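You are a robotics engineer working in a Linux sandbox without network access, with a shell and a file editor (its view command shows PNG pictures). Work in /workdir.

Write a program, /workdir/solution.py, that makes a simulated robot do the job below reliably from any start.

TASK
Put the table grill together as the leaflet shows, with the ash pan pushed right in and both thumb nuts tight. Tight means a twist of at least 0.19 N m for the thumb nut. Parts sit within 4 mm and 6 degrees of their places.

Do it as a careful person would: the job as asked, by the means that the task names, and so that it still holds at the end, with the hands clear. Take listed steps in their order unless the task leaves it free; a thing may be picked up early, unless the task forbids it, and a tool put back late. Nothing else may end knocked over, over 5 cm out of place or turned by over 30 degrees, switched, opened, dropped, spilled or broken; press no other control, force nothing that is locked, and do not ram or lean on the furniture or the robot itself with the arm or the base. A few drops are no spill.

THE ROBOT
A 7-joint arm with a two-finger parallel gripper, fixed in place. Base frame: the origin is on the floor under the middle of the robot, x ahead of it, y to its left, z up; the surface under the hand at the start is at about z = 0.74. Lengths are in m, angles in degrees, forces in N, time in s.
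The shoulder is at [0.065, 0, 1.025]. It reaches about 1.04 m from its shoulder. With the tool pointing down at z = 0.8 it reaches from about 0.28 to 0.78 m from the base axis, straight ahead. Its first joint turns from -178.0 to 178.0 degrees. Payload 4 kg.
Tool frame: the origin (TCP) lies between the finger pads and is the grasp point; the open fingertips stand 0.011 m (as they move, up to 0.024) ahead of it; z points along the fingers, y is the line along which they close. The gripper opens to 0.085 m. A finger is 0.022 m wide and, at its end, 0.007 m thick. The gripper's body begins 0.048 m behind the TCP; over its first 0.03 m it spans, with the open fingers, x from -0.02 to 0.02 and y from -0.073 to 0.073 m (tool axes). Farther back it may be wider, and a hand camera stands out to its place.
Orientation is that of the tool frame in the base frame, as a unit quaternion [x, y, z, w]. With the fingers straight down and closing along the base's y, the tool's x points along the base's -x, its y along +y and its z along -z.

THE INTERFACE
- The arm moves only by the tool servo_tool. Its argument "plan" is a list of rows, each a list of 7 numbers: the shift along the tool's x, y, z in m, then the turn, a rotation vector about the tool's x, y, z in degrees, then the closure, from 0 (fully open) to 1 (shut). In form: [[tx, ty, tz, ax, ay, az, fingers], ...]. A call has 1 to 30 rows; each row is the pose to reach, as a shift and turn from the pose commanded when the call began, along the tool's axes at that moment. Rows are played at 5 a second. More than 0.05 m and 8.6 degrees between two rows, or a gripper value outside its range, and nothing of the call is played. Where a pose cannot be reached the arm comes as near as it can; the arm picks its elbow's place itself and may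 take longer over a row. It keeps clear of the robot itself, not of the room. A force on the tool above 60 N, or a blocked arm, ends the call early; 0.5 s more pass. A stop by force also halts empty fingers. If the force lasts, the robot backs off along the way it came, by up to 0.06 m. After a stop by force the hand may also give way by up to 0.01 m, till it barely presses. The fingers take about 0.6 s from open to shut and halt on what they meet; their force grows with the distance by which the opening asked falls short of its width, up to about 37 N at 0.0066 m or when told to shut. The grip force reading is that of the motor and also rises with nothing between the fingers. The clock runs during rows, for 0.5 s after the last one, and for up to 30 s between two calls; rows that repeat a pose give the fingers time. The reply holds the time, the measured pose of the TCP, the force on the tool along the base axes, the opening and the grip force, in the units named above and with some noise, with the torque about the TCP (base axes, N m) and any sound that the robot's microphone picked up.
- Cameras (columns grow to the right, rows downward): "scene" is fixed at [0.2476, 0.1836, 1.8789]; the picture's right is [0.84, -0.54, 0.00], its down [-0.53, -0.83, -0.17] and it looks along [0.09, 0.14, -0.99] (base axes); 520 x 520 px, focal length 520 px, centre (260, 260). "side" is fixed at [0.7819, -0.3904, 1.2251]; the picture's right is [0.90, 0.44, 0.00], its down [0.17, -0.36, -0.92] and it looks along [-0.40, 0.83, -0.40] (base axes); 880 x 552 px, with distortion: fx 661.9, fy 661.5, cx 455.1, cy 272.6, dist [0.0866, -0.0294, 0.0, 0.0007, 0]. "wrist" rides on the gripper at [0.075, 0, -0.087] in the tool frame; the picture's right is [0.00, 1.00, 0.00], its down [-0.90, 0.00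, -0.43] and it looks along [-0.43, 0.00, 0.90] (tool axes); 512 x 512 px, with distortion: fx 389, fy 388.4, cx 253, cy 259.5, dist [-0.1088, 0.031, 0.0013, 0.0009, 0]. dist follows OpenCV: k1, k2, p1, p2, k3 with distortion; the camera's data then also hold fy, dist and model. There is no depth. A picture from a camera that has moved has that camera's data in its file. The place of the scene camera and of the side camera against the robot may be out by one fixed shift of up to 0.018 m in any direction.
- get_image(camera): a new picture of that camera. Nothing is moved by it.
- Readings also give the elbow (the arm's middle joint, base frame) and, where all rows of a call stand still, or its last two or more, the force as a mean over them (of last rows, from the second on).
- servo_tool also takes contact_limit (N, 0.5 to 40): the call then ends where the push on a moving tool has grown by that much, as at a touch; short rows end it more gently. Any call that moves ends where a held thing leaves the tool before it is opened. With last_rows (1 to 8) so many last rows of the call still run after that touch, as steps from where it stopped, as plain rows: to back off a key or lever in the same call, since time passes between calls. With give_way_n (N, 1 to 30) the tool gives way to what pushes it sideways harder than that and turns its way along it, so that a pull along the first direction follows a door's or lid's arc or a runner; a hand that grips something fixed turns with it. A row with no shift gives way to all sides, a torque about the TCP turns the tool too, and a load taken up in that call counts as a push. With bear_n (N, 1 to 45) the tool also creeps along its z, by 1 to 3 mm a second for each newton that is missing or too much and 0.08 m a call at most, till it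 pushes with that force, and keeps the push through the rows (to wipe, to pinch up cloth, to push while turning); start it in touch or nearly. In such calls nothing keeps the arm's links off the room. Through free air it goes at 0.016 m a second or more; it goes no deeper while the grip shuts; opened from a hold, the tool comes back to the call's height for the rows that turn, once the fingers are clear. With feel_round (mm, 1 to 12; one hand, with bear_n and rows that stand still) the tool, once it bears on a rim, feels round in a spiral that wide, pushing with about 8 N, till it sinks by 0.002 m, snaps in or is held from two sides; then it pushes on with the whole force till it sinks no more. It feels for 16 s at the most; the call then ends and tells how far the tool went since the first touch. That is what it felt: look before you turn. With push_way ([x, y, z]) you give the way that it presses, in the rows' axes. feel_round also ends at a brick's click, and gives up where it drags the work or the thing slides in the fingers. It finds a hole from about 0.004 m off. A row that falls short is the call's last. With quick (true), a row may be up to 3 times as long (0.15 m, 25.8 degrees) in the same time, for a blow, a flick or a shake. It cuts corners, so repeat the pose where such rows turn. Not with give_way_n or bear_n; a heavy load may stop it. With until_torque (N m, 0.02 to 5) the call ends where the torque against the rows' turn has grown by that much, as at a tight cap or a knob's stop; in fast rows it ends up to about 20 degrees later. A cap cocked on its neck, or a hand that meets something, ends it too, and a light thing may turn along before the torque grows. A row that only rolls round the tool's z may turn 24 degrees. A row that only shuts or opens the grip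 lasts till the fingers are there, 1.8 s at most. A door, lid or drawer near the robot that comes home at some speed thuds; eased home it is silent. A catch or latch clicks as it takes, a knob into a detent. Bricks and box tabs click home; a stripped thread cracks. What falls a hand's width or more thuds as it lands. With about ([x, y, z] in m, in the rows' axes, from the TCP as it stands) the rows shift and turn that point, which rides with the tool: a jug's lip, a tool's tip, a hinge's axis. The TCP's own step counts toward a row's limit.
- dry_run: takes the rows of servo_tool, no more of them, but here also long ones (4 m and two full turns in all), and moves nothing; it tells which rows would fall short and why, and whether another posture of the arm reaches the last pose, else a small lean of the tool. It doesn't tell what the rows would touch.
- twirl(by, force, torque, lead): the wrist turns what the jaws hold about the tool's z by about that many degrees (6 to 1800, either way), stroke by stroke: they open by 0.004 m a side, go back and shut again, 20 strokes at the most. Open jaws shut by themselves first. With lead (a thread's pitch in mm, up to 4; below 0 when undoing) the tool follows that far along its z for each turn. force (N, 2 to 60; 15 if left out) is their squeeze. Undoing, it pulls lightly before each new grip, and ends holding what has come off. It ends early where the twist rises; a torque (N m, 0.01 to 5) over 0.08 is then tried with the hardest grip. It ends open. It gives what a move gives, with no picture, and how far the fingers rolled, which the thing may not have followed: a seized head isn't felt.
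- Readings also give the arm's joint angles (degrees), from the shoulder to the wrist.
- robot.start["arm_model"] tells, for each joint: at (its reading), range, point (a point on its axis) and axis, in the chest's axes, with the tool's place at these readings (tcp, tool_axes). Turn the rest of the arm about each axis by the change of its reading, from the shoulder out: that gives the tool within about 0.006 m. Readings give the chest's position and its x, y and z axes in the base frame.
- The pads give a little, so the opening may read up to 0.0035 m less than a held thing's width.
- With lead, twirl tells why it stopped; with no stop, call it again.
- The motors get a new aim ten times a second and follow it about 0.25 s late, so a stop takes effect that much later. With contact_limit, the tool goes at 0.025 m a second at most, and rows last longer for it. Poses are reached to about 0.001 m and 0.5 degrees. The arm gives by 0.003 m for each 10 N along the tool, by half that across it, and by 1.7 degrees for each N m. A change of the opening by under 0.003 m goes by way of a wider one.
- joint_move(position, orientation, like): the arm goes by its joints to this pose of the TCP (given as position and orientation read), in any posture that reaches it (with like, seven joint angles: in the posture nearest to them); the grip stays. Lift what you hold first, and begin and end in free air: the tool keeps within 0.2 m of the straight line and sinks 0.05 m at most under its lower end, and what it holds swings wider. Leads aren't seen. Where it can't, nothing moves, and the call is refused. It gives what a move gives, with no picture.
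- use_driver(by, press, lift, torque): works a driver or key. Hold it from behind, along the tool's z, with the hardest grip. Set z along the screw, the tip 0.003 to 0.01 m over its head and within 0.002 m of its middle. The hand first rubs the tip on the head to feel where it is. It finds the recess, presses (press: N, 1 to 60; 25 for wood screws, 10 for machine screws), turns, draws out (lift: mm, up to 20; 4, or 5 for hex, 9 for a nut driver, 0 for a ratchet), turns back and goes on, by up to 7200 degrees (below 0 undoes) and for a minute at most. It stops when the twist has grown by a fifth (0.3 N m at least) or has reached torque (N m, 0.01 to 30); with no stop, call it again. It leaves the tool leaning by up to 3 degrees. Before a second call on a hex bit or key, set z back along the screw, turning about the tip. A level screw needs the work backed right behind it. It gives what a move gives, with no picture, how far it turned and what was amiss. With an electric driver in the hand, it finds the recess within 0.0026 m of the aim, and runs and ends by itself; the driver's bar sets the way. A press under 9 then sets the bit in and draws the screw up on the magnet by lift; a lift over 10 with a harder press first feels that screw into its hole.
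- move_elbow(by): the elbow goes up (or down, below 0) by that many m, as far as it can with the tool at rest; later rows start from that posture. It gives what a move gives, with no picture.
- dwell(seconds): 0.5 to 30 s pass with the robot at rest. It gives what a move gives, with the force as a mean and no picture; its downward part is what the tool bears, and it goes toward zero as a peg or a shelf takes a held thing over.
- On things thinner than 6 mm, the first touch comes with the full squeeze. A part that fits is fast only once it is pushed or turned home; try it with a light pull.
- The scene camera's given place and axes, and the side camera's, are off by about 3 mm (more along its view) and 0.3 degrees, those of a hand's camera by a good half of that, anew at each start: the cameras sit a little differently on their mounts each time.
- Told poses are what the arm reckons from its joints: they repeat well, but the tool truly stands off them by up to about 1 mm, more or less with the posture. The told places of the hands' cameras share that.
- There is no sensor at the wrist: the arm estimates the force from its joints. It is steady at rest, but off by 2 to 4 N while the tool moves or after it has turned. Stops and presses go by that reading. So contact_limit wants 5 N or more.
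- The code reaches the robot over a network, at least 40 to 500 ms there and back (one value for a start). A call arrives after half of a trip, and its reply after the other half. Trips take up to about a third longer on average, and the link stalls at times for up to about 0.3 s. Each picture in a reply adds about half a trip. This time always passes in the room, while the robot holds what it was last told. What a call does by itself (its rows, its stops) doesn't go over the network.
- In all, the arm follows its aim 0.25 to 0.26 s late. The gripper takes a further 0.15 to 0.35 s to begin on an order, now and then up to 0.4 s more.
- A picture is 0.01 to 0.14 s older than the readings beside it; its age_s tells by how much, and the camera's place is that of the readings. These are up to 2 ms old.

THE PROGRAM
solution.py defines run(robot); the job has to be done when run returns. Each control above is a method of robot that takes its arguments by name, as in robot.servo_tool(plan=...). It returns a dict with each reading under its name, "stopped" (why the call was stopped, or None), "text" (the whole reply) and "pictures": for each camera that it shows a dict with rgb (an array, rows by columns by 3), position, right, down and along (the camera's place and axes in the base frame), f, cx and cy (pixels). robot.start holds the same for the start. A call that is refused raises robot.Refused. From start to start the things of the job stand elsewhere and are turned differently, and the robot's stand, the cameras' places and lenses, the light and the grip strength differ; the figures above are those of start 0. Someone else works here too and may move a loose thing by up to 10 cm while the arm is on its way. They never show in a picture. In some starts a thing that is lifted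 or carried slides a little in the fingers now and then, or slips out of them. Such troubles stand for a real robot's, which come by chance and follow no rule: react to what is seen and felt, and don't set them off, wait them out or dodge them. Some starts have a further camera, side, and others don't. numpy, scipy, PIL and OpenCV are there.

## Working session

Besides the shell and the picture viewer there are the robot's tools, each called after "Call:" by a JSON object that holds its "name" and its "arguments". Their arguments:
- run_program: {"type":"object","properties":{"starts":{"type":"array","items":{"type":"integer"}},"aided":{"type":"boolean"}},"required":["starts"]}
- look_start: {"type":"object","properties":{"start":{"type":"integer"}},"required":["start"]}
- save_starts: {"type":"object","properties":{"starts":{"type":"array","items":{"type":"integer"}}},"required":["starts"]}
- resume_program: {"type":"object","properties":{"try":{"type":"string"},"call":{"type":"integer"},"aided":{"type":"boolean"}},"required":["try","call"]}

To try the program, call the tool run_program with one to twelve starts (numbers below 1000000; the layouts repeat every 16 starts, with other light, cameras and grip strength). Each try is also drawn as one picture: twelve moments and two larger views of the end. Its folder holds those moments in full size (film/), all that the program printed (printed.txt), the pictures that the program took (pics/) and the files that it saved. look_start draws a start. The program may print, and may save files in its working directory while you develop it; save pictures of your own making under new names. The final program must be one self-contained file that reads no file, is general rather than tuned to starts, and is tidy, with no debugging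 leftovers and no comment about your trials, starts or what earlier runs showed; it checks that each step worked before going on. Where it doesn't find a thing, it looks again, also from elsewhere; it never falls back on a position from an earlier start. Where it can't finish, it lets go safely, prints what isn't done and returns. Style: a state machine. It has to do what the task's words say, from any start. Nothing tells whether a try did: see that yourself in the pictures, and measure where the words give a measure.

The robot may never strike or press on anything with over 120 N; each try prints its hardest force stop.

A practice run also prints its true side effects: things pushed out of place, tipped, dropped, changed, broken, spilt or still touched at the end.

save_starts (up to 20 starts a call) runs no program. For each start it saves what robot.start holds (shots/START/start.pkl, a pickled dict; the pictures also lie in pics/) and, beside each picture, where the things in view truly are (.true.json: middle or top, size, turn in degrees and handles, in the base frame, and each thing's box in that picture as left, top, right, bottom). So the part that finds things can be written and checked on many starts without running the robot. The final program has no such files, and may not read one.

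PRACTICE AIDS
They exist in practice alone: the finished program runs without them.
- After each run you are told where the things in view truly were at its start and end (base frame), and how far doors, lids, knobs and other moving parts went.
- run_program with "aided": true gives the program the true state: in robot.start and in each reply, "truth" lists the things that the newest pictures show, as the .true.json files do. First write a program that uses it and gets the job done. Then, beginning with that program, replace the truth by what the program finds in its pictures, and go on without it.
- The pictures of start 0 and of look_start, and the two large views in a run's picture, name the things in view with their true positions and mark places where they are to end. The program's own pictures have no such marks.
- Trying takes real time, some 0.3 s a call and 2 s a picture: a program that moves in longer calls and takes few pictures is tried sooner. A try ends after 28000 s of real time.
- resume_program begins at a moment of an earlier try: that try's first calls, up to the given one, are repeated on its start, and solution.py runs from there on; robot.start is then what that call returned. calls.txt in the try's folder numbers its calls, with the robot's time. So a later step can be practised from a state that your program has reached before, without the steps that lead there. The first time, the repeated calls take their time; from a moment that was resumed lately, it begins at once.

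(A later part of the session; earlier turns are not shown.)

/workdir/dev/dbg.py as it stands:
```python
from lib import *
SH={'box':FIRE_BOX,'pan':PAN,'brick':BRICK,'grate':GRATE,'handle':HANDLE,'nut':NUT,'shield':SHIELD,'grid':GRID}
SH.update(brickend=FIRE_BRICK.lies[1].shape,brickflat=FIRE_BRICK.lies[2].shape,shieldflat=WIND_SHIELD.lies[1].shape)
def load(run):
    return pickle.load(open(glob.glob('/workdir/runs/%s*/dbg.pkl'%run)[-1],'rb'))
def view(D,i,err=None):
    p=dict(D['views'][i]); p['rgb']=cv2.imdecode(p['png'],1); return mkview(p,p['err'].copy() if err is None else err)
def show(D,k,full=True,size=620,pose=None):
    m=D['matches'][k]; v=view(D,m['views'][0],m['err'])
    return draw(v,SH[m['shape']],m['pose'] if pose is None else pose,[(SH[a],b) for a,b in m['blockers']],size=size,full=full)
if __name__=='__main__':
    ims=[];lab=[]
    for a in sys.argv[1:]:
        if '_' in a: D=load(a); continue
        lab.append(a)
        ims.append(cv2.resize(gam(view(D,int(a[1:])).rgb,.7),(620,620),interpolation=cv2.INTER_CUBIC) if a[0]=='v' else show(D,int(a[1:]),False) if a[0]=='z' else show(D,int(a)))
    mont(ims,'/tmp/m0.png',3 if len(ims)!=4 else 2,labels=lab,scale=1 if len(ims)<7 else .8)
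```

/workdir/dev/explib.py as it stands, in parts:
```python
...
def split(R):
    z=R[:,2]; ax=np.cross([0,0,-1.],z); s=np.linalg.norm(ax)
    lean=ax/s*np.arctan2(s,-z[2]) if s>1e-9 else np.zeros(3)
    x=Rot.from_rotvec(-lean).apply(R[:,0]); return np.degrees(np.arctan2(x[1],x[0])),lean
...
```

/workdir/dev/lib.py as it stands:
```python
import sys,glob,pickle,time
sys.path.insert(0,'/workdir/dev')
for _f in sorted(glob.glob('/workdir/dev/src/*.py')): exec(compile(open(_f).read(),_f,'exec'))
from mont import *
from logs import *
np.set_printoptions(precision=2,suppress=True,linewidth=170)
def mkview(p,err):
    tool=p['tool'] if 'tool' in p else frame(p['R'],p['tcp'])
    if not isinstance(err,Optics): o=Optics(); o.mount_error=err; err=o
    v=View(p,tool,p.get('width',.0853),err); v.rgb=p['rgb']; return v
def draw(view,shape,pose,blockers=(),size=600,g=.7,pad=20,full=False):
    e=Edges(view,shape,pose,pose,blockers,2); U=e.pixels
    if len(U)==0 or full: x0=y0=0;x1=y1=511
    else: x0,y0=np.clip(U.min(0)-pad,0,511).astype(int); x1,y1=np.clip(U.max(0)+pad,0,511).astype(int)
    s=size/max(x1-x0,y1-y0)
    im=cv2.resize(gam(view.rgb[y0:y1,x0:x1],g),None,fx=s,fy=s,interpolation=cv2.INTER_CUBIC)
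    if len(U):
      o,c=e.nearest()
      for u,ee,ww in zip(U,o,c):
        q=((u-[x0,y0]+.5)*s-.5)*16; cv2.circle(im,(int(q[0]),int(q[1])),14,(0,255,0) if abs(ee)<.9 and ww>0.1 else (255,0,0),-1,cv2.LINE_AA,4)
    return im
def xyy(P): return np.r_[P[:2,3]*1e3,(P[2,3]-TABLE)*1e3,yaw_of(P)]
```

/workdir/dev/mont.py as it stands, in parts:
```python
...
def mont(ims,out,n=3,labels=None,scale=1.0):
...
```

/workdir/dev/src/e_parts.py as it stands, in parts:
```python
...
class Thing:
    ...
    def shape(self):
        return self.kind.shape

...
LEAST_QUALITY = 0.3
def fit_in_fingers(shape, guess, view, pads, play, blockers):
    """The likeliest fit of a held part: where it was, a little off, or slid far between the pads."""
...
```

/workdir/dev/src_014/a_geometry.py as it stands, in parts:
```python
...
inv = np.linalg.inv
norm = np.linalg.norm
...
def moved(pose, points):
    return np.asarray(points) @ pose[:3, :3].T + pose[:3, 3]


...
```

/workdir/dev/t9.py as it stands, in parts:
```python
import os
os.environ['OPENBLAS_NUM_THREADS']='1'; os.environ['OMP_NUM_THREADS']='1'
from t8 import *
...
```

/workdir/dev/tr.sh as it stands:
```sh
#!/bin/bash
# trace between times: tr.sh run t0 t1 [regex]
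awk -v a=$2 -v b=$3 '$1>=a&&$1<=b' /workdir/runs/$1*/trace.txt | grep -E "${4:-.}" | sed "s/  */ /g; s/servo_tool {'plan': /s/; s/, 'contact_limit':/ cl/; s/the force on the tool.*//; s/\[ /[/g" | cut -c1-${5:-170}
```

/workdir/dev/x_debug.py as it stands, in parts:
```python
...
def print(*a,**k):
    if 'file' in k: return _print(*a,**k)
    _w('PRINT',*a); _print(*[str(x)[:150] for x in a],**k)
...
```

View /tmp/m0.png

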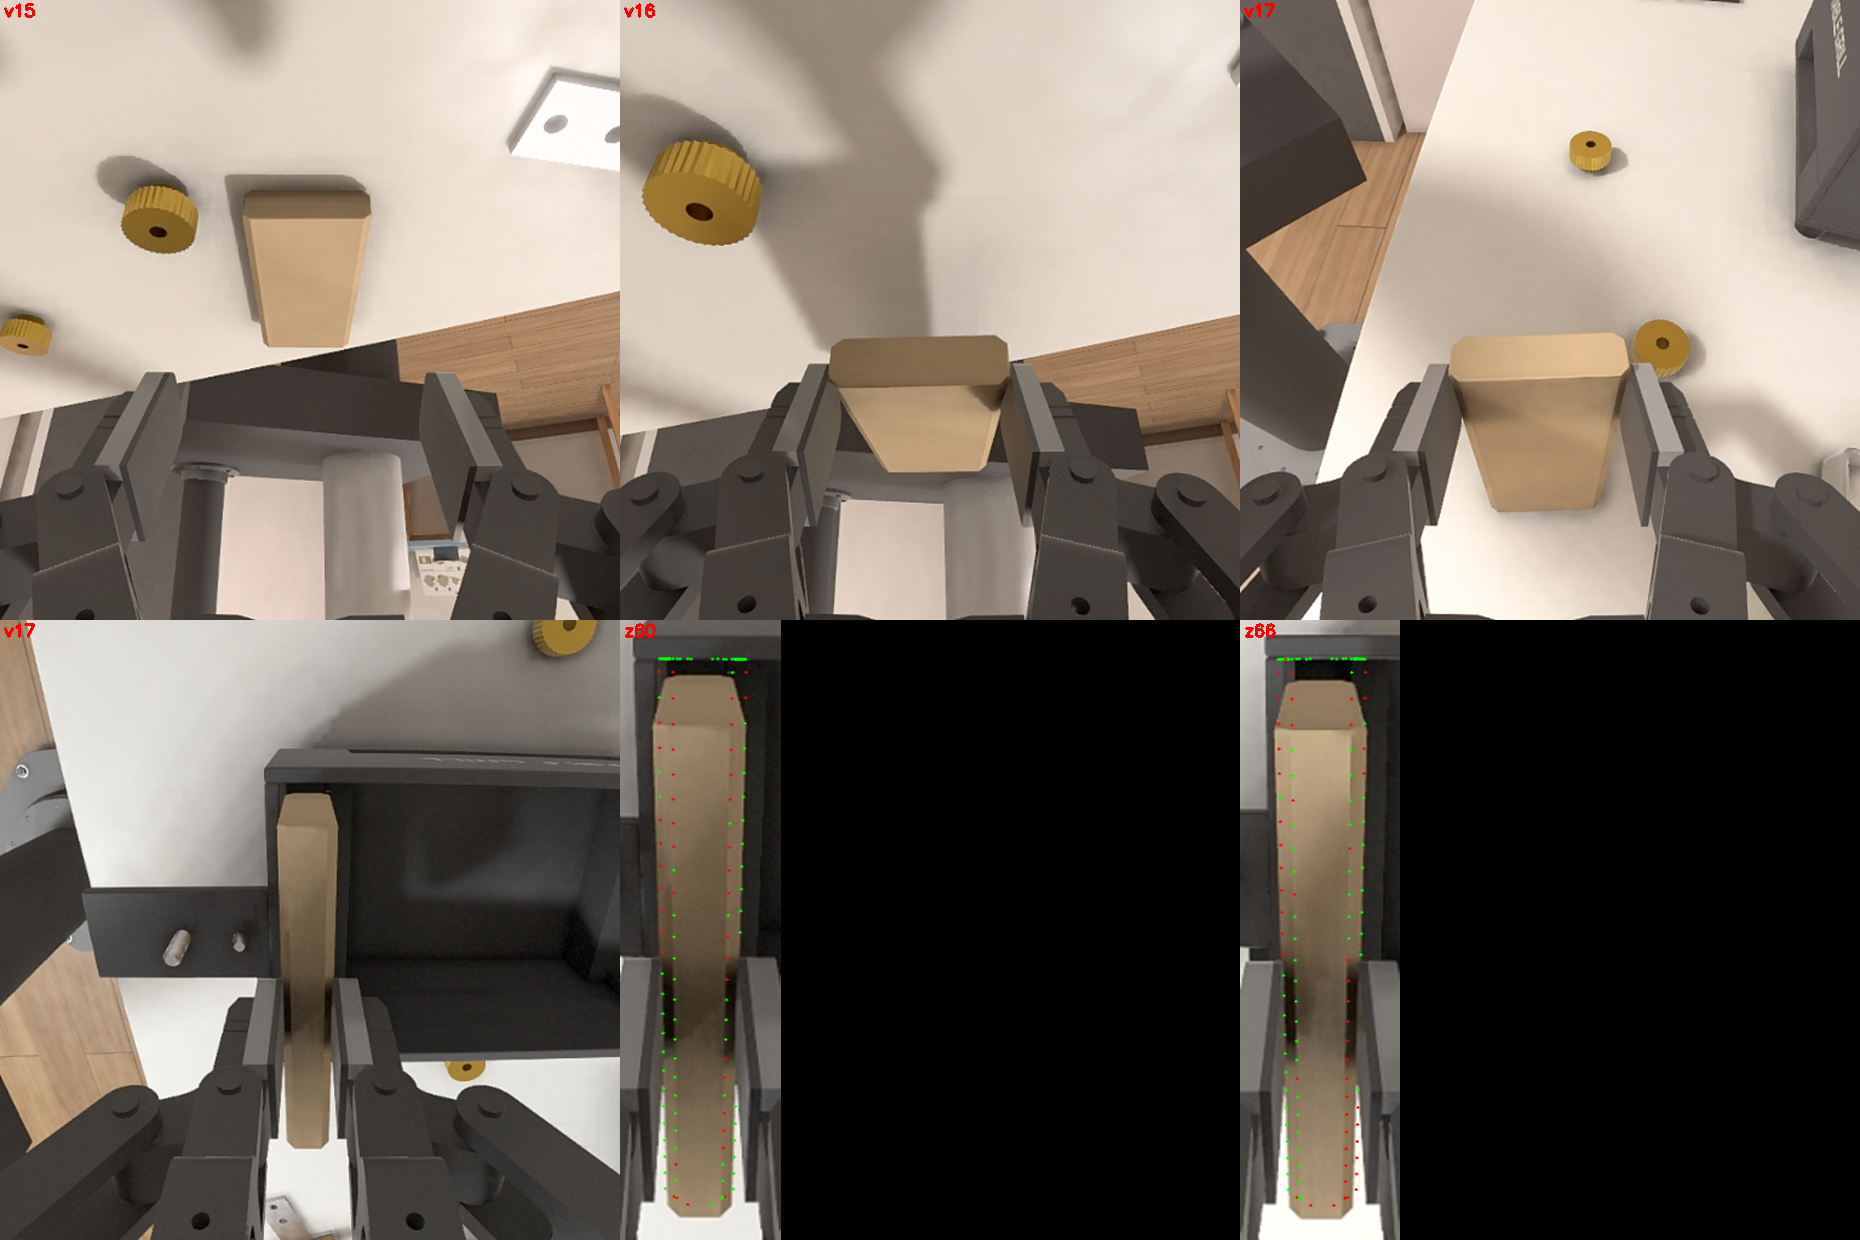

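```bash
cd /workdir/dev; for s in 50 51 62; do echo == $s; grep -E "DROP thumb|view.*TRUE thumb|match.*nut" ../runs/017_start$s/trace.txt | awk '/DROP/{printf "\n%s h=%s:",$1,$6} /view/{match($0,/\] [-0-9.]+ [0-9]+ /); split(substr($0,RSTART,RLENGTH),a," "); printf " [v%s t%s]",$3,a[3]} /merit/{match($0,/q[0-9.]+/); printf " %s",substr($0,RSTART,RLENGTH)}'; echo; done; ./tr.sh 017_start58 296 426 "STATE (fetch|set_a|line|lower|back)|PRINT|view|match.*(shield.*[0-9] d \[|merit 1)|cl " 165 | grep -v "merit 0"
```

```text
== 50
 q0.81 q0.78 q0.45 [v36 t0] q0.84 [v37 t1]
327.4 h=0.02: [v38 t0] [v39 t0] q0.81 [v40 t0] q0.86 [v41 t1]
357.1 h=0.04: [v42 t0] [v43 t0] q0.80 [v44 t0] q0.82 [v45 t0]
387.2 h=0.07: [v46 t0] [v47 t0] q0.76 q0.32 [v48 t0] q0.84 [v49 t1]
415.6 h=0: [v50 t0] [v51 t0] q0.80 [v52 t0] q0.83 [v53 t1]
444.7 h=0.07: [v55 t180] q0.74 q0.12 [v56 t180] q0.67 [v57 t180] [v58 t179]
== 51
 q0.78 q0.78 q0.37 [v33 t0] q0.84 [v34 t0]
278.4 h=0: [v35 t0] [v36 t0] q0.82 q0.14 [v37 t0] q0.84 [v38 t0]
310.0 h=0.02: [v39 t0] [v40 t0] q0.80 [v41 t0] q0.83 [v42 t0]
337.1 h=0.04: [v43 t0] [v44 t0] q0.80 [v45 t0] q0.83 [v46 t1]
366.2 h=0.02: [v47 t180] [v48 t180] q0.78 q0.09 [v49 t180] q0.52 [v50 t180]
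394.0 h=0: [v51 t90] [v52 t90] q0.43 q0.13 [v53 t90] q0.42 [v54 t90] [v55 t89]
== 62
 q0.83 q0.65 q0.36 [v32 t0] q0.81 [v33 t1]
260.8 h=0.07: [v35 t0] q0.74 q0.12 [v36 t0] q0.80 [v37 t0]
288.4 h=0.07: [v39 t0] q0.72 q0.15 [v40 t0] q0.81 [v41 t0]
316.2 h=0: [v42 t0] [v43 t0] q0.70 q0.14 [v44 t0] q0.81 [v45 t1]
343.5 h=0.07: [v47 t180] q0.81 q0.05 [v48 t180] q0.49 [v49 t179]
371.6 h=0.02: [v50 t0] [v51 t0] q0.74 q0.13 [v52 t0] q0.79 [v53 t0] q0.71 q0.05 [v54 t0] q0.81 [v55 t1] [v56 t1]
 296.8 view 30 TRUE wind shield [0.776, 0.016, 0.758] -123.0 90 [0.74, 0.775] mine [713.4 69.4 839.6]
 296.8 PRINT line_up: dropped
 309.5 view 31 TRUE wind shield [0.776, 0.016, 0.758] -123.0 90 [0.74, 0.775] mine [713.7 69.6 787.5]
 309.5 match 107 shieldflat v [31] q0.70 n307 merit 1.07 d [-0.86 1.48 0. -0. 0. 2.42] at [775.97 17.75 740. 57.42]
 309.5 STATE fetch wind shield place None grip (0, 3)
 323.6 view 32 TRUE wind shield [0.776, 0.016, 0.758] -123.0 90 [0.74, 0.775] mine [776. 17.8 757.5]
 332.5 view 33 TRUE wind shield [0.777, 0.017, 0.794] -123.0 90 [0.775, 0.812] mine [776.6 16.7 793.9]
 332.5 STATE set_aside wind shield place None grip (0, 3)
 340.5 view 34 TRUE wind shield [0.698, 0.002, 0.788] -140.0 90 [0.77, 0.806] mine [699.1 2. 788.4]
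 347.1 STATE fetch wind shield place None grip (0, 3)
 355.1 view 35 TRUE wind shield [0.699, 0.001, 0.758] -140.0 90 [0.74, 0.775] mine [699.6 2.8 757.5]
 364.6 view 36 TRUE wind shield [0.7, 0.001, 0.793] -140.0 90 [0.774, 0.812] mine [699.7 1.1 793.4]
 364.6 STATE set_aside wind shield place None grip (-25, 3)
 373.7 view 37 TRUE wind shield [0.749, 0.053, 0.818] -140.0 0 [0.77, 0.865] mine [750. 53.8 818.1]
 380.4 STATE fetch wind shield place 0 grip (-25, 3)
 390.9 view 38 TRUE wind shield [0.749, 0.052, 0.787] -140.0 0 [0.74, 0.835] mine [749.6 52.8 787.5]
 400.1 view 39 TRUE wind shield [0.749, 0.052, 0.825] -140.0 0 [0.777, 0.873] mine [749.1 51.9 824.8]
 400.1 STATE line_up wind shield place 0 grip (0, 3)
 409.5 view 40 TRUE wind shield [0.455, 0.362, 0.905] 16.0 0 [0.857, 0.952] mine [455.1 362.1 904.5]
 411.0 STATE lower_in wind shield place 0 grip (0, 3)
 414.6 STATE back_out wind shield place 0 grip (0, 3)
 416.2 STATE line_up wind shield place 0 grip (0, 3)
 416.2 view 41 TRUE wind shield [0.457, 0.364, 0.905] 15.0 1 [0.856, 0.954] mine [456.2 361.9 904.9]
 419.8 STATE lower_in wind shield place 0 grip (0, 3)
 423.4 STATE back_out wind shield place 0 grip (0, 3)
 425.1 STATE line_up wind shield place 0 grip (0, 3)
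 425.1 view 42 TRUE wind shield [0.457, 0.364, 0.905] 15.0 0 [0.857, 0.953] mine [456. 362.8 905. ]
```

```bash
cd /workdir/dev; ./tr.sh 017_start58 400 432 "." 190; ./tr.sh 017_start58 700 725 "#|STATE" 190
```

```text
 400.1 #177 s6} p [740.2 23.6 866.7] F [1.3 0.8 -2.6] T0.02 w2.3 g36 q [-7 37 81 -144] | 
 400.1 view 39 TRUE wind shield [0.749, 0.052, 0.825] -140.0 0 [0.777, 0.873] mine [749.1 51.9 824.8]
 400.1 match 128 shield v [39] q0.74 n107 d [-0.53 0.33 0.04 0.01 -0.06 -0.01] at [749.23 52.53 777.3 -140.26]
 400.1 match 129 shield v [39] q0.75 n107 d [-0.54 0.35 0.92 0.01 -0.07 -0.02] at [749.24 52.56 776.42 -140.25]
 400.1 STATE line_up wind shield place 0 grip (0, 3)
 407.2 #179 s30} p [517.8 355.2 976.2] F [0.7 -6.3 -2.1] T0.13 w2.3 g37 q [-34 61 81 -56] | 
 409.5 #180 s8} p [475.2 384.9 946.3] F [0.4 -5. -2.6] T0.18 w2.3 g37 q [-38 67 77 -45] | 
 409.5 view 40 TRUE wind shield [0.455, 0.362, 0.905] 16.0 0 [0.857, 0.952] mine [455.1 362.1 904.5]
 409.5 match 130 shield v [40] q0.43 n91 d [-0.42 -0.47 -0.01 -0.02 0.25 -0.04] at [454.82 362.36 856.87 15.79]
 409.5 match 131 shield v [40] q0.36 n146 d [-0.39 -0.46 -0.24 -0.02 0.46 -0.04] at [455.12 362.44 857.01 15.79]
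 409.5 match 132 shield v [40] q0.45 n154 d [-0.35 -0.53 0.02 -0.02 0.43 0.03] at [454.92 363.11 856.77 15.73]
 409.5 match 133 shield v [40] q0.66 n204 d [-0.41 0.65 0.01 -0.11 -0.25 -0.09] at [454.75 360.4 857.12 15.84]
 409.5 match 134 box v [40] q0.54 n348 d [0.57 -0.4 0.26 0. 0. 0.04] at [468.24 316.75 740.26 15.3 ]
 411.0 #182 s2} p [476.3 385.6 946.7] F [0. -4.9 -3.1] T0.22 w2.3 g37 q [-38 67 77 -45] | 
 411.0 STATE lower_in wind shield place 0 grip (0, 3)
 414.6 #183 s21 cl 6.0} p [476.7 386. 924. ] F [-0.9 -0.6 -0.6] T-0.01 w2.3 g37 q [-38 69 73 -46] | stopped in row 15: 
 414.6 STATE back_out wind shield place 0 grip (0, 3)
 416.2 #184 s5 cl 20.0} p [476.3 385.6 947. ] F [0.9 -0.3 -1.9] T-0.29 w2.3 g37 q [-38 68 76 -45] | 
 416.2 STATE line_up wind shield place 0 grip (0, 3)
 416.2 view 41 TRUE wind shield [0.457, 0.364, 0.905] 15.0 1 [0.856, 0.954] mine [456.2 361.9 904.9]
 416.2 match 135 shield v [41] q0.78 n205 d [-0.37 -0.37 0.01 -0.02 0.06 -0.11] at [456.07 362.36 857.39 15.39]
 416.2 match 136 shield v [41] q0.76 n228 d [-1.51 -0.37 0.18 -0.03 -1.73 -0.11] at [452.78 361.45 858.03 15.39]
 416.2 match 137 box v [41] q0.55 n383 d [0.06 0.26 0.32 0. 0. -0.09] at [468.23 317.02 740.32 15.21]
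 417.7 #186 s2} p [475.8 386.6 946.4] F [0.7 -1.1 -1.2] T-0.05 w2.3 g37 q [-38 67 76 -46] | 
 418.8 #187 s2} p [476.4 385.3 947. ] F [0.3 -0.5 -0.7] T-0.24 w2.3 g37 q [-38 67 76 -45] | 
 419.8 #188 s2} p [477.4 386.1 946.4] F [0.5 -1.2 -1. ] T-0.12 w2.3 g37 q [-38 67 76 -45] | 
 419.8 STATE lower_in wind shield place 0 grip (0, 3)
 423.4 #189 s21 cl 6.0} p [477.3 385. 924.1] F [1.3 2.1 -0.6] T-0.08 w2.3 g36 q [-37 70 73 -46] | stopped in row 15: 
 423.4 STATE back_out wind shield place 0 grip (0, 3)
 425.1 #190 s5 cl 20.0} p [476.6 386.3 947.1] F [-0.6 0.5 -2.4] T-0.04 w2.3 g37 q [-37 67 76 -45] | 
 425.1 STATE line_up wind shield place 0 grip (0, 3)
 425.1 view 42 TRUE wind shield [0.457, 0.364, 0.905] 15.0 0 [0.857, 0.953] mine [456. 362.8 905. ]
 425.1 match 138 shield v [42] q0.75 n212 d [-0.33 0.28 0.01 -0.03 0.09 -0.04] at [456.09 362.65 857.48 15.43]
 425.1 match 139 shield v [42] q0.80 n203 d [-0.89 0.27 0.75 -0.03 -1.52 -0.04] at [453.58 361.98 857.49 15.44]
 425.1 match 140 box v [42] q0.52 n378 d [-0.03 -0.23 0.42 0. 0. 0.03] at [468.26 316.79 740.42 15.24]
 426.8 #192 s3} p [478. 386.3 946.9] F [-1.6 2.3 -2.3] T0.21 w2.3 g37 q [-37 68 75 -45] | 
 427.8 #193 s2} p [477.8 386.4 948.1] F [-0.9 2.5 -2.9] T0.04 w2.3 g37 q [-37 69 74 -46] | 
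 428.8 #194 s2} p [477.8 386.4 947.3] F [-0.9 1.3 -3.4] T0.17 w2.3 g37 q [-37 69 74 -45] | 
 428.8 STATE lower_in wind shield place 0 grip (0, 3)
 701.5 #342 s21 cl 6.0} p [473.1 384.8 925.5] F [-1.8 0.7 0.5] T0.06 w2.3 g37 q [20 72 70 -18] | stopped in row 14: 
 701.5 STATE back_out wind shield place 0 grip (0, 3)
 703.1 #343 s5 cl 20.0} p [472.3 385.7 946.9] F [0.3 0. -2. ] T-0.21 w2.3 g36 q [20 69 73 -19] | 
 703.1 STATE line_up wind shield place 0 grip (0, 3)
 704.6 #345 s2} p [473.8 385.5 946. ] F [0.4 0.3 -2. ] T-0.14 w2.3 g37 q [20 69 73 -18] | 
 705.7 #346 s2} p [474.1 384.9 947.3] F [0.9 0.5 -2.1] T-0.14 w2.3 g36 q [20 70 72 -19] | 
 706.7 #347 s2} p [474.4 385. 946.4] F [0.9 0.5 -1.6] T0.04 w2.3 g36 q [20 70 72 -19] | 
 706.7 STATE lower_in wind shield place 0 grip (0, 3)
 710.2 #348 s21 cl 6.0} p [474. 385.7 925.4] F [1.3 -1. 0.8] T0.00 w2.3 g36 q [19 71 70 -19] | stopped in row 14: 
 710.2 STATE back_out wind shield place 0 grip (0, 3)
 711.8 #349 s5 cl 20.0} p [473.3 385.3 946.6] F [-0.4 -1. -2. ] T-0.13 w2.3 g37 q [19 70 73 -19] | 
 711.8 STATE line_up wind shield place 0 grip (0, 3)
 713.3 #351 s2} p [472.2 384.1 946.8] F [-0.6 -0.8 -1.8] T-0.12 w2.3 g37 q [19 70 72 -19] | 
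 714.3 #352 s2} p [472.1 385.2 946.5] F [0.4 -1.1 -1.2] T0.01 w2.3 g37 q [19 70 72 -19] | 
 715.4 #353 s2} p [471.1 384.7 946.8] F [0.4 -1.1 -1.4] T0.05 w2.3 g37 q [19 70 73 -19] | 
 715.4 STATE lower_in wind shield place 0 grip (0, 3)
 718.8 #354 s21 cl 6.0} p [472.3 384.8 925.3] F [-1.9 0.2 0.9] T0.02 w2.3 g36 q [19 72 70 -18] | stopped in row 14: 
 718.8 STATE give_up wind shield place 0 grip (0, 3)
 720.0 #355 s25 cl 6.0} p [472.1 384.8 925.3] F [-0.6 -0.3 0. ] T-0.20 w2.3 g37 q [19 72 69 -18] | stopped in row 3: 
 721.1 #356 s1} p [472.2 384.7 925.3] F [0.1 -0.1 -0.2] T-0.12 w26.8 g0 q [19 72 69 -18] | 
 723.0 #357 s6} p [471.5 384.4 985.4] F [2.6 -0.6 -3.4] T-0.06 w26.8 g0 q [19 66 78 -20] | 
```

```bash
cd /workdir/dev; ./tr.sh 017_start58 20 725 "match.* box|END" 165 | awk 'NR<40' | cut -c1-130; python3 dbg.py 017_start58 z134 z137 z135 v41
```

```text
 26.0 match 0 box v [3, 4, 2] q0.50 n2066 merit 0.87 d [0.41 -2.85 -0. 0. -0. 1.8 ] at [588.51 407.64 740. 35.2 ]
 54.1 match 1 box v [7] q0.69 n743 d [0.89 -1.45 -3.06 0. -0. -0.03] at [590.07 406.97 736.94 35.18]
 54.1 match 2 box v [8] q0.63 n704 d [-1.14 -1.86 -2.94 0. -0. -0.12] at [588.65 405.47 737.06 35.08]
 54.1 match 3 box v [9] q0.61 n627 d [-1.37 -0.04 -2.73 -0. -0. -0.04] at [587.42 406.82 737.27 35.16]
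 54.1 match 4 box v [10] q0.64 n558 d [0.06 0.9 -2.54 0. 0. -0.08] at [588.04 408.42 737.46 35.13]
 54.1 match 5 box v [3] q0.68 n869 d [0.48 -0.74 -3.44 0. -0. -0.04] at [589.33 407.31 736.56 35.16]
 54.1 match 6 box v [4] q0.65 n865 d [1.65 -0.8 -4.93 0. -0. -0.07] at [590.32 407.94 735.07 35.13]
 54.1 match 7 box v [5] q0.63 n663 d [1.5 -0.08 -5.45 0. 0. -0.12] at [589.78 408.45 734.55 35.08]
 54.1 match 8 box v [7] q0.69 n737 d [-0.16 -0.44 0.45 0. -0. 0.04] at [588.54 406.83 740.45 35.17]
 54.1 match 9 box v [8] q0.63 n695 d [-0.52 -0.39 0.69 0. -0. -0.05] at [588.22 406.67 740.69 35.08]
 54.1 match 10 box v [9] q0.61 n625 d [-0.02 -0.18 0.9 -0. -0. 0.03] at [588.5 407.12 740.9 35.16]
 54.1 match 11 box v [10] q0.64 n554 d [0.2 -0.2 1.04 0. 0. -0.01] at [588.7 407.24 741.04 35.12]
 54.1 match 12 box v [3] q0.68 n869 d [-0.19 0.61 -0.06 0. -0. 0.03] at [587.91 407.67 739.94 35.16]
 54.1 match 13 box v [4] q0.65 n865 d [0.55 0.18 -1.32 0. -0. -0. ] at [588.77 407.75 738.68 35.13]
 54.1 match 14 box v [5] q0.63 n613 d [0.09 0.5 -1.66 0. 0. -0.07] at [588.2 407.75 738.34 35.06]
 54.1 match 15 box v [7, 8, 9, 10, 3, 4, 5] q0.65 n4993 d [-0.06 -0.3 -0. 0. -0. -0.09] at [588.52 407.01 740. 35.04]
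 54.1 match 16 box v [7, 8, 9, 10, 3, 4, 5] q0.65 n4993 d [-0. -0. -0. 0. -0. -0.] at [588.52 407. 740. 35.03]
 54.1 match 17 box v [7, 8, 9, 10, 3, 4, 5] q0.65 n4993 d [0. -0. -0. 0. -0. -0.] at [588.52 407. 740. 35.03]
 54.1 match 18 box v [7, 8, 9, 10, 3, 4, 5] q0.55 n4496 d [-0. -0.01 0. -0. 0. -0.01] at [588.51 407.01 740. -144.97]
 134.9 match 40 box v [14] q0.61 n265 merit 0.89 d [2.66 3.12 0. 0. 0. -2.06] at [588.75 407.1 740. 35.05]
 168.4 match 41 box v [15] q0.65 n434 merit 0.98 d [2.19 1.72 0. 0. 0. 0.44] at [468.2 316.61 740. 15.29]
 227.0 match 72 box v [22] q0.60 n388 d [-0.58 0.33 -0.01 0. 0. -0.07] at [467.55 316.78 739.99 15.22]
 239.5 match 77 box v [24] q0.61 n481 d [0.09 0.19 -0.06 0. 0. 0.05] at [467.59 316.99 739.94 15.27]
 409.5 match 134 box v [40] q0.54 n348 d [0.57 -0.4 0.26 0. 0. 0.04] at [468.24 316.75 740.26 15.3 ]
 416.2 match 137 box v [41] q0.55 n383 d [0.06 0.26 0.32 0. 0. -0.09] at [468.23 317.02 740.32 15.21]
 425.1 match 140 box v [42] q0.52 n378 d [-0.03 -0.23 0.42 0. 0. 0.03] at [468.26 316.79 740.42 15.24]
 433.9 match 143 box v [43] q0.55 n408 d [0.03 -0.02 0.2 0. 0. 0.05] at [468.29 316.78 740.2 15.29]
 442.9 match 146 box v [44] q0.55 n401 d [0.08 0.15 0.52 0. 0. -0.06] at [468.33 316.95 740.52 15.23]
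 449.5 match 149 box v [45] q0.58 n402 d [-0.35 -0.24 0.03 0. 0. 0.06] at [468.06 316.62 740.03 15.29]
 504.6 match 166 box v [49] q0.54 n341 d [0.11 0.12 0.49 0. 0. 0.03] at [468.14 316.77 740.49 15.32]
 512.9 match 169 box v [50] q0.54 n367 d [0.31 -0.01 0.49 0. 0. -0.01] at [468.44 316.85 740.49 15.31]
 520.3 match 172 box v [51] q0.54 n370 d [-0.07 -0.13 0.07 0. 0. -0.07] at [468.41 316.71 740.07 15.23]
 528.5 match 175 box v [52] q0.49 n374 d [-0.33 -0.24 0.15 0. 0. 0.13] at [468.16 316.38 740.15 15.36]
 536.9 match 178 box v [53] q0.49 n355 d [0.27 -0. 0.07 0. 0. -0.09] at [468.42 316.45 740.07 15.27]
 545.2 match 181 box v [54] q0.57 n395 d [-0.01 0.15 -0.09 0. 0. -0.02] at [468.37 316.59 739.91 15.25]
 597.8 match 197 box v [58] q0.59 n352 d [-0.07 0.05 0.37 0. 0. -0.03] at [468.29 316.62 740.37 15.22]
 606.7 match 200 box v [59] q0.60 n384 d [0.3 0.17 0.37 0. 0. 0.03] at [468.53 316.87 740.37 15.25]
 613.4 match 203 box v [60] q0.51 n317 d [-0.26 0.11 0.01 0. 0. 0.01] at [468.25 316.9 740.01 15.26]
 620.4 match 206 box v [61] q0.61 n347 d [-0.02 -0.21 0.42 0. 0. -0.01] at [468.29 316.7 740.42 15.25]
```

View /tmp/m0.png

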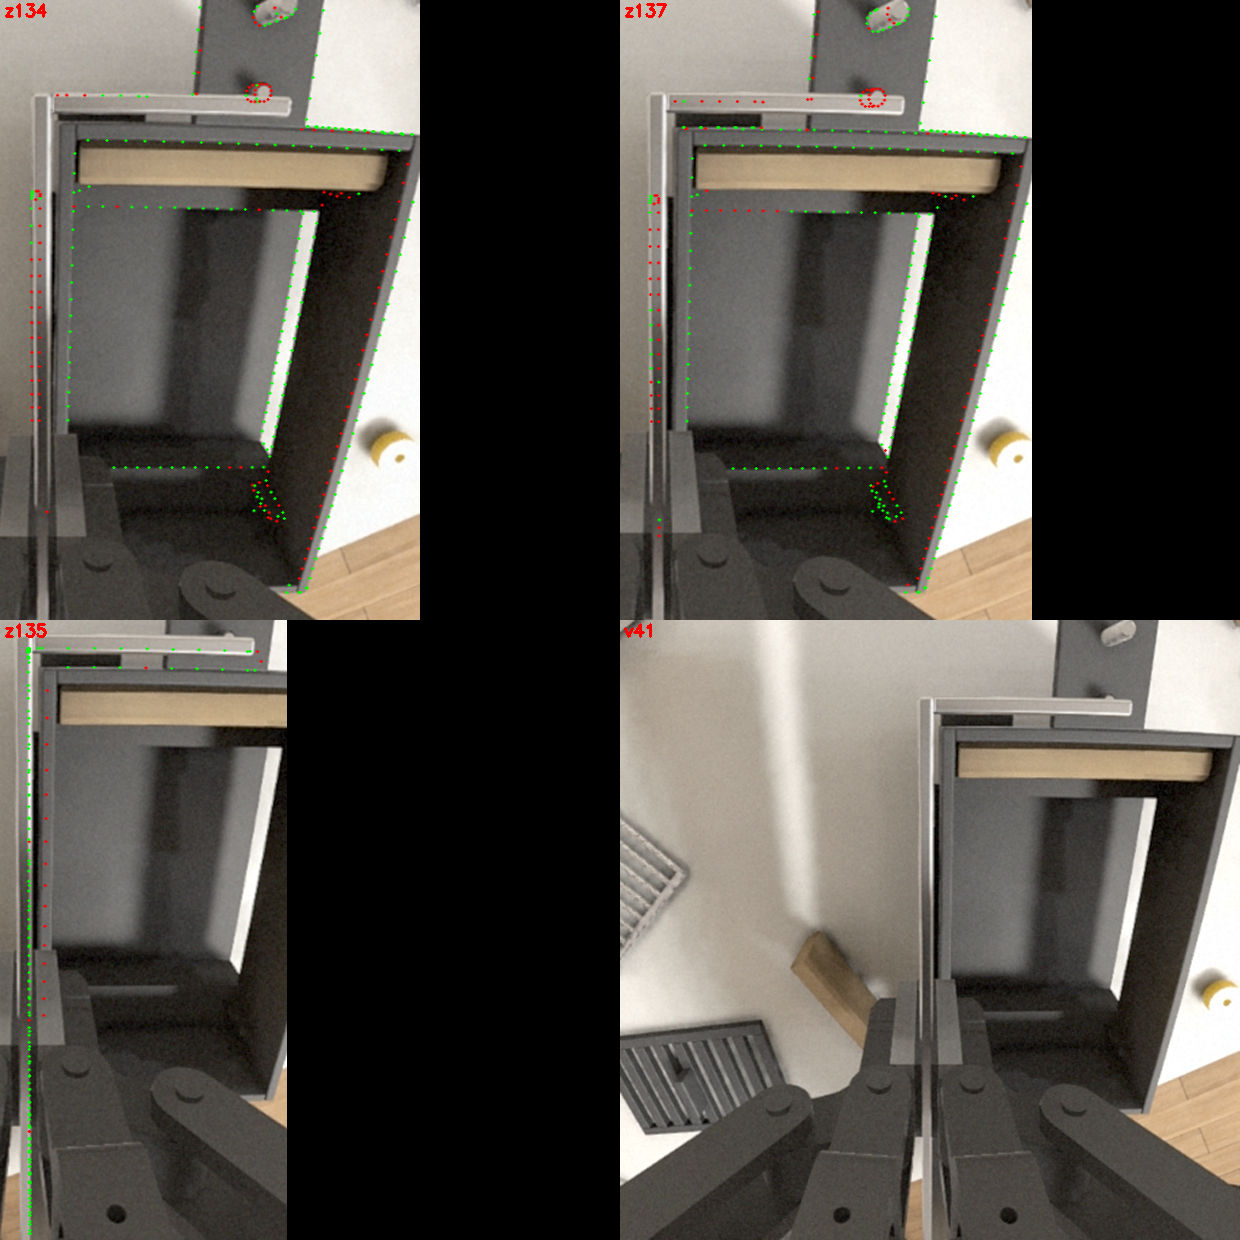

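```bash
cd /workdir/dev; cat t10.py; cat t7.py | head -40; cat mont.py | head -30
```

```text
from dbg import *
if __name__=='__main__':
  for run in sys.argv[1:]:
    D=load(run); last=None; held=None
    for k,m in enumerate(D['matches']):
        if m['about'] is None or m['state'] not in('fetch','line_up','lower_in','set_aside') or m['unsure'][2]<1e-3 or m['views'][0]==last or abs(m['about'][2,2]+1)>.5: continue
        last=m['views'][0]; v=view(D,last,m['err']); shape=SH[m['shape']]
        first=m['state']=='fetch'
        if first or held is None: held=inv(v.tool)@m['guess']; print('\n%s %s'%(run[-2:],m['shape']),end=': ')
        b=fit_in_fingers(shape,v.tool@held,v,m['about'],np.degrees(m['unsure'][3]) if first else .3,[(SH[a],b) for a,b in m['blockers']])
        held=inv(v.tool)@b.pose
        T=D['views'][last]['truth']; t=min(T,key=lambda t:norm(np.array(t['centre'])-b.pose[:3,3]-[0,0,shape.corners[...,2].max()/2]))
        tt=[x for kk,x in t.items() if 'tilt' in kk or 'tip' in kk]
        print('[%.2f t%.0f/%s]'%(b.quality,np.degrees(np.arccos(min(1,b.pose[2,2]))),tt[0] if tt else '?'),end='')
from t6 import *
ims=[]
for s,name,k in ((16,'fire brick',1),(26,'wind shield',0),(27,'wind shield',0),(31,'wind shield',0),(31,'wind shield',1),(21,'wind shield',0)):
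    L=survey(s); err=np.zeros(6); V=[mkview(p,err) for p in L[:-1]]
    P=[p for n,p in pickle.load(open('/tmp/things%d.pkl'%s,'rb')) if n==name]; kind=[q for q in STEPS if q.name==name][0]
    P=P[k] if k<len(P) else truths(L)[name][0]
    v=max(V,key=lambda v:v.sees(P,kind.shape.points).mean()/norm(v.camera[:3,3]-P[:3,3])**2)
    ims.append(draw(v,kind.shape,P,pad=50,size=560))
mont(ims,'/tmp/m0.png',3)
import numpy as np, cv2
def gam(im,g=0.6):
    return (255*(im/255.)**g).astype(np.uint8)
def mont(ims,out,n=3,labels=None,scale=1.0):
    ims=[cv2.resize(i,None,fx=scale,fy=scale,interpolation=cv2.INTER_CUBIC) if scale!=1 else i.copy() for i in ims]
    h=max(i.shape[0] for i in ims);w=max(i.shape[1] for i in ims)
    W=np.zeros((h*((len(ims)+n-1)//n),w*n,3),np.uint8)
    for k,i in enumerate(ims):
        if i.ndim==2: i=np.dstack([i]*3)
        i=np.ascontiguousarray(i)
        if labels is not None: cv2.putText(i,str(labels[k]),(4,16),0,0.55,(255,0,0),2)
        W[h*(k//n):h*(k//n)+i.shape[0],w*(k%n):w*(k%n)+i.shape[1]]=i
    cv2.imwrite(out,W[:,:,::-1])
```

```bash
cd /workdir/dev; cat > mkheld.py <<'E'
from dbg import *
NM={'pan':'ash pan','brick':'fire brick','grate':'coal grate','handle':'grill handle','nut':'thumb nut','shield':'wind shield','grid':'cooking grid','brickend':'fire brick','brickflat':'fire brick','shieldflat':'wind shield'}
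H=[]
for d in sorted(sum([glob.glob('/workdir/runs/%s*/dbg.pkl'%r) for r in sys.argv[1:]],[])):
    D=pickle.load(open(d,'rb')); last=None; run=d.split('/')[3]
    for k,m in enumerate(D['matches']):
        if m['about'] is None or m['state'] not in('fetch','line_up','lower_in','set_aside') or m['views'][0]==last or m['shape'] not in NM: continue
        last=m['views'][0]; V=D['views'][last]
        if not V['truth']: continue
        play=np.degrees(D['matches'][k+1]['unsure'][3])
        if m['state']=='fetch' or not H or H[-1][-1]['shape']!=m['shape']: H.append([])
        H[-1].append(dict(run=run,k=k,view=V,err=m['err'],shape=m['shape'],guess=m['guess'],pads=m['about'],play=play,blockers=m['blockers'],truth=[t for t in V['truth'] if t['name']==NM[m['shape']]],vid=last))
pickle.dump(H,open('/tmp/held.pkl','wb')); print(len(H),sum(map(len,H)))
E
cat > t12.py <<'E'
import os
os.environ['OPENBLAS_NUM_THREADS']='1'; os.environ['OMP_NUM_THREADS']='1'
from dbg import *
cv2.setNumThreads(1)
H=pickle.load(open('/tmp/held.pkl','rb'))
def one(i):
    out=[]; held=None
    for h in H[i][:8]:
        if not h['truth']: continue
        p=dict(h['view']); p['rgb']=cv2.imdecode(p['png'],1); v=mkview(p,h['err'].copy()); shape=SH[h['shape']]
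        if held is None: held=nominal=inv(v.tool)@h['guess']
        bl=[(SH[a],b) for a,b in h['blockers']]
        try: b=fit_in_fingers(shape,v.tool@held,v,h['pads'],h['play'],bl)
        except TypeError: b=fit_in_fingers(shape,v.tool@held,v.tool@nominal,v,h['pads'],h['play'],bl)
        if b.quality>LEAST_QUALITY: held=inv(v.tool)@b.pose
        P=v.tool@held; C=shape.corners.reshape(-1,3); c=moved(P,(C.min(0)+C.max(0))/2)
        t=min(h['truth'],key=lambda t:norm(t['centre']-c)); e=(c-t['centre'])*1e3@v.tool[:3,:3]
        tilt=np.degrees(np.arccos(min(1,P[2,2]))); te=tilt-t['tilt'] if t['tilt']<45 else 0
        out.append((h['run'],h['vid'],h['shape'],b.quality,e,te,t['tilt'],P))
    return out
if __name__=='__main__':
    from multiprocessing import Pool
    want=sys.argv[1:]; t=time.time()
    R=sum(Pool(2).map(one,[i for i,h in enumerate(H) if not want or h[0]['shape'] in want],4),[]); pickle.dump(R,open('/tmp/heldR.pkl','wb'))
    for s in SH:
        X=[r for r in R if r[2]==s]
        if not X: continue
        E=np.array([r[4] for r in X]); T=np.array([r[5] for r in X]); Q=np.array([r[3] for r in X]); med=np.median(E,0)
        print('%-10s n%3d q%.2f fail%d med'%(s,len(X),np.median(Q),(Q<=.3).sum()),med,'rms',np.sqrt(np.mean(np.minimum((E-med)**2,25),0)),'tilt %.2f'%np.sqrt(np.mean(T**2)),' '.join('%s/v%d(q%.2f %s %.0f/%d)'%(r[0][1:3]+r[0][-2:],r[1],r[3],(r[4]-med).round().astype(int),r[5],r[6]) for r in X if abs(r[4]-med).max()>2.5 or abs(r[5])>2.2 or r[3]<=.3)[:900].replace('  ',' '))
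    print(round(time.time()-t))
E
python3 mkheld.py 012 014 017; timeout 550 python3 t12.py
```

```text
394 733
pan        n 56 q0.67 fail0 med [-0.39 -0.16 -0.2 ] rms [1.03 0.86 1.13] tilt 0.98 1256/v16(q0.57 [-1 -2 0] 4/0) 1258/v16(q0.46 [ 3 1 -4] 2/0) 1460/v13(q0.42 [ 3 -1 -4] 0/0) 1461/v13(q0.57 [ 0 -1 0] 3/0) 1463/v13(q0.50 [-3 -2 3] 1/0)
brick      n161 q0.62 fail8 med [-0.35 -0.09  0.06] rms [1.18 0.91 0.79] tilt 1.62 1250/v20(q0.28 [-1 0 0] 0/0) 1250/v25(q0.26 [0 0 0] 0/0) 1250/v28(q0.36 [-1 3 -1] 0/0) 1258/v20(q0.22 [ 1 -1 0] 0/0) 1448/v23(q0.35 [ 1 -3 -1] 1/0) 1452/v19(q0.37 [ 1 -1 0] 8/0) 1453/v21(q0.44 [0 0 0] 4/0) 1453/v22(q0.49 [ 1 0 -2] -3/3) 1453/v23(q0.50 [ 1 0 -3] -3/3) 1453/v24(q0.50 [ 3 0 -3] -2/2) 1457/v31(q0.29 [1 0 0] 0/0) 1460/v17(q0.20 [1 0 0] 0/0) 1460/v19(q0.59 [ 7 -1 0] 7/1) 1460/v20(q0.51 [ 8 -1 -1] -8/8) 1460/v21(q0.49 [2 0 2] -6/6) 1460/v27(q0.22 [-2 1 0] 0/0) 1461/v17(q0.38 [-1 -3 0] 0/0) 1461/v22(q0.33 [-1 3 0] 0/0) 1461/v25(q0.26 [-1 1 0] 0/0) 1462/v15(q0.28 [-1 -1 0] 0/0) 1753/v17(q0.64 [7 1 2] 7/0) 1753/v18(q0.58 [8 1 2] -7/8) 1758/v22(q0.41 [ 1 0 -3] -1/1)
grate      n 67 q0.61 fail0 med [ 0.28 -0.15 -0.45] rms [0.9  0.95 0.94] tilt 1.18 1250/v33(q0.40 [-1 0 1] 4/0) 1256/v33(q0.52 [ 0 18 -1] 0/0) 1258/v32(q0.37 [ 1 -1 0] 4/0) 1452/v29(q0.36 [ 1 -2 -1] 4/0) 1453/v28(q0.45 [ 1 -1 -4] 2/0) 1453/v29(q0.42 [ 2 0 -8] -2/2) 1457/v36(q0.43 [ 3 -1 -3] 4/0) 1459/v30(q0.37 [ 0 -3 0] 4/0) 1463/v27(q0.46 [3 0 0] 0/0)
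handle     n137 q0.74 fail0 med [ 0.09  0.09 -0.14] rms [0.89 0.69 0.87] tilt 2.37 1249/v43(q0.41 [-1 2 2] 12/0) 1250/v38(q0.44 [ 3 0 -4] 1/0) 1258/v11(q0.51 [ 3 0 -3] 2/0) 1448/v40(q0.69 [-1 0 -1] -4/5) 1452/v39(q0.46 [ 3 0 -2] 13/0) 1454/v35(q0.44 [2 0 1] 9/0) 1457/v46(q0.47 [ 0 0 -2] 11/0) 1459/v11(q0.53 [ 2 0 -2] 13/0) 1462/v30(q0.42 [ 1 1 -4] 1/0)
nut        n117 q0.78 fail0 med [ 0.24 -0.01 -0.59] rms [1.51 0.81 1.94] tilt 3.84 1249/v52(q0.41 [4 0 1] 0/0) 1249/v55(q0.50 [ 4 -2 -8] 13/0) 1250/v52(q0.55 [ 2 -1 -9] 12/0) 1256/v50(q0.48 [ 3 -1 -4] 0/0) 1256/v54(q0.61 [ 2 -3 -9] 24/0) 1258/v47(q0.46 [ 4 -3 -6] 12/0) 1451/v44(q0.60 [ 4 1 -7] 10/0) 1451/v50(q0.51 [ 4 0 -5] 0/0) 1454/v45(q0.49 [ 4 -1 -9] 11/0) 1457/v55(q0.52 [ 3 -2 -4] 12/0) 1459/v50(q0.53 [ 4 -2 -8] 13/0) 1460/v50(q0.42 [ 4 0 -9] 12/0) 1460/v55(q0.36 [ 6 -1 1] 0/0) 1462/v44(q0.51 [ 2 0 -7] 1/0) 1463/v46(q0.38 [ 3 0 -2] 0/0) 1750/v57(q0.63 [1 0 4] 0/180) 1750/v58(q0.78 [0 0 5] 0/179) 1751/v50(q0.54 [1 0 5] 0/180) 1751/v54(q0.48 [ 1 -2 4] 0/90) 1751/v55(q0.45 [ 1 -2 4] 0/89) 1762/v49(q0.61 [-1 1 5] 0/179)
shield     n120 q0.68 fail2 med [ 0.38  0.24 -0.25] rms [1.73 1.07 1.63] tilt 1.28 1250/v57(q0.88 [1 0 3] 3/0) 1250/v58(q0.82 [1 0 3] -3/3) 1250/v59(q0.82 [1 0 3] -2/2) 1258/v58(q0.33 [-3 0 0] 0/0) 1258/v60(q0.73 [-3 -2 -6] -3/4) 1258/v61(q0.63 [-2 -2 -5] 4/0) 1258/v62(q0.67 [-4 -1 -3] -2/3) 1258/v63(q0.70 [-5 -1 -3] -1/2) 1451/v57(q0.73 [ 3 -2 1] 2/0) 1452/v56(q0.63 [-1 -1 -3] -0/1) 1452/v57(q0.46 [-1 1 -3] 0/0) 1454/v55(q0.72 [2 0 2] 2/0) 1457/v59(q0.17 [-21 30  4] 0/0) 1459/v60(q0.52 [ 1 -1 -1] 4/0) 1460/v61(q0.48 [3 1 3] 4/0) 1462/v51(q0.27 [-1 -1 0] 0/0) 1463/v50(q0.37 [ 7 -1 1] 7/0) 1750/v32(q0.80 [2 0 2] 3/0) 1750/v33(q0.76 [2 1 3] -3/3) 1751/v29(q0.67 [ 3 -2 0] 2/0) 1751/v31(q0.62 [ 3 -1 -1] 2/0) 1758/v42(q0.81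 [-3 1 0] 1/0) 1758/v43(q0.73 [-5 1 1] 1/0) 1758/v44(q0.72 [-6 1 1] -0/1) 1758/v45(q0.72 [-8 1 2] -1/2) 1758/v46(q0.37 [0 2 4] -1/1) 1758/v49(q0.68 [ 0 1 -3] -1/2) 1758/v50(q0.66 [ 0 1 -3] -1/1) 1758/v51(q0.69 [ 0 1 -3] -1/1) 1758/v52(
grid       n 60 q0.53 fail0 med [ 0.06 -0.08 -0.61] rms [0.66 0.88 0.68] tilt 0.75 1256/v63(q0.43 [ 1 -3 0] 2/0) 1463/v55(q0.41 [1 0 0] 3/0)
brickend   n  5 q0.72 fail1 med [-0.26 -0.42 -0.23] rms [2.32 0.31 2.27] tilt 0.00 1748/v17(q0.16 [ 30  0 -12] 0/90)
brickflat  n  5 q0.55 fail1 med [-0.22 -0.8  -0.2 ] rms [2.29 0.82 2.25] tilt 0.00 1748/v16(q0.28 [ 26 -2 -18] 0/90)
shieldflat n  5 q0.71 fail0 med [ 0.   -0.74 -0.38] rms [0.38 0.1  0.61] tilt 0.00 
84
```

```bash
cd /workdir/dev; cat > t13.py <<'E'
from dbg import *
H=pickle.load(open('/tmp/held.pkl','rb')); R=pickle.load(open('/tmp/heldR.pkl','rb')); ims=[]
for a in sys.argv[1:]:
    r,v=a.split('/v'); r=[x for x in R if x[0][1:3]+x[0][-2:]==r and x[1]==int(v)][0]
    h=[h for hh in H for h in hh if h['run']==r[0] and h['vid']==r[1]][0]
    p=dict(h['view']); p['rgb']=cv2.imdecode(p['png'],1); v=mkview(p,h['err'].copy())
    ims.append(draw(v,SH[h['shape']],r[7],[(SH[a],b) for a,b in h['blockers']],size=420,pad=40))
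mont(ims,'/tmp/m0.png',4,labels=sys.argv[1:])
E
python3 t13.py 1249/v55 1250/v52 1256/v54 1460/v50 1249/v43 1459/v11 1452/v19 1250/v20; grep -A12 "view 52 " ../runs/012_start50/trace.txt | cut -c1-150
```

```text
1001.5   view 52 TRUE thumb nut [0.275, 0.514, 0.748] 126.0 0 [0.74, 0.756] mine [274.6 512.9 748. ]
1001.5   match 162 nut v [52] q0.85 n105 merit 1.21 d [-0.79 -4.33  0.   -0.   -0.   -0.  ] at [274.98 512.52 740.    15.  ]
1003.5   #255 servo_tool {'plan': 4} p [274.6 512.5 821.2] F [-0.4  2.2  0.7] T0.20 w41.4 q [-1 80 54 23] |  
1006.9   #256 servo_tool {'plan': 13, 'contact_limit': 7.0} p [275.4 512.8 770.6] F [-1.1 -0.9  0.2] T0.07 w41.4 q [-1 82 47 22] |  
1008.8   #257 servo_tool {'plan': 1} p [275.3 513.  771. ] F [-1.3 -1.3  0.4] T0.06 w26.3 q [-1 82 47 22] |  
1010.7   #258 servo_tool {'plan': 6} p [275.2 513.1 808.2] F [-0.2 -2.3 -0.9] T-0.01 w26.3 q [-1 81 52 22] |  
1010.7   view 53 TRUE thumb nut [0.275, 0.514, 0.785] 127.0 1 [0.777, 0.794] mine [275.2 513.1 785.2]
1010.7   match 163 nut v [53] q0.85 n104  d [-0.22  0.13 -0.36 -0.02 -0.09 -0.  ] at [275.37 512.9  777.53  90.08]
1010.7   match 164 nut v [53] q0.86 n101  d [ 0.17  0.13 -1.05 -0.16 -0.07 -0.  ] at [275.41 513.3  778.22  90.08]
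1010.7 STATE line_up thumb nut place 1 grip (0, 26)
1014.5   #260 servo_tool {'plan': 14} p [278.  352.2 907.5] F [ 0.7 -2.5 -2.4] T-0.02 w26.3 q [-10 105  52  59] |  
1014.5   view 54 TRUE thumb nut [0.278, 0.353, 0.884] 159.0 1 [0.876, 0.893] mine [278.3 352.2 884.9]
1014.5   match 165 nut v [54] q0.81 n104  d [-0.06 -0.06 -0.07 -0.02 -0.1   0.  ] at [278.33 352.12 876.9  122.61]
```

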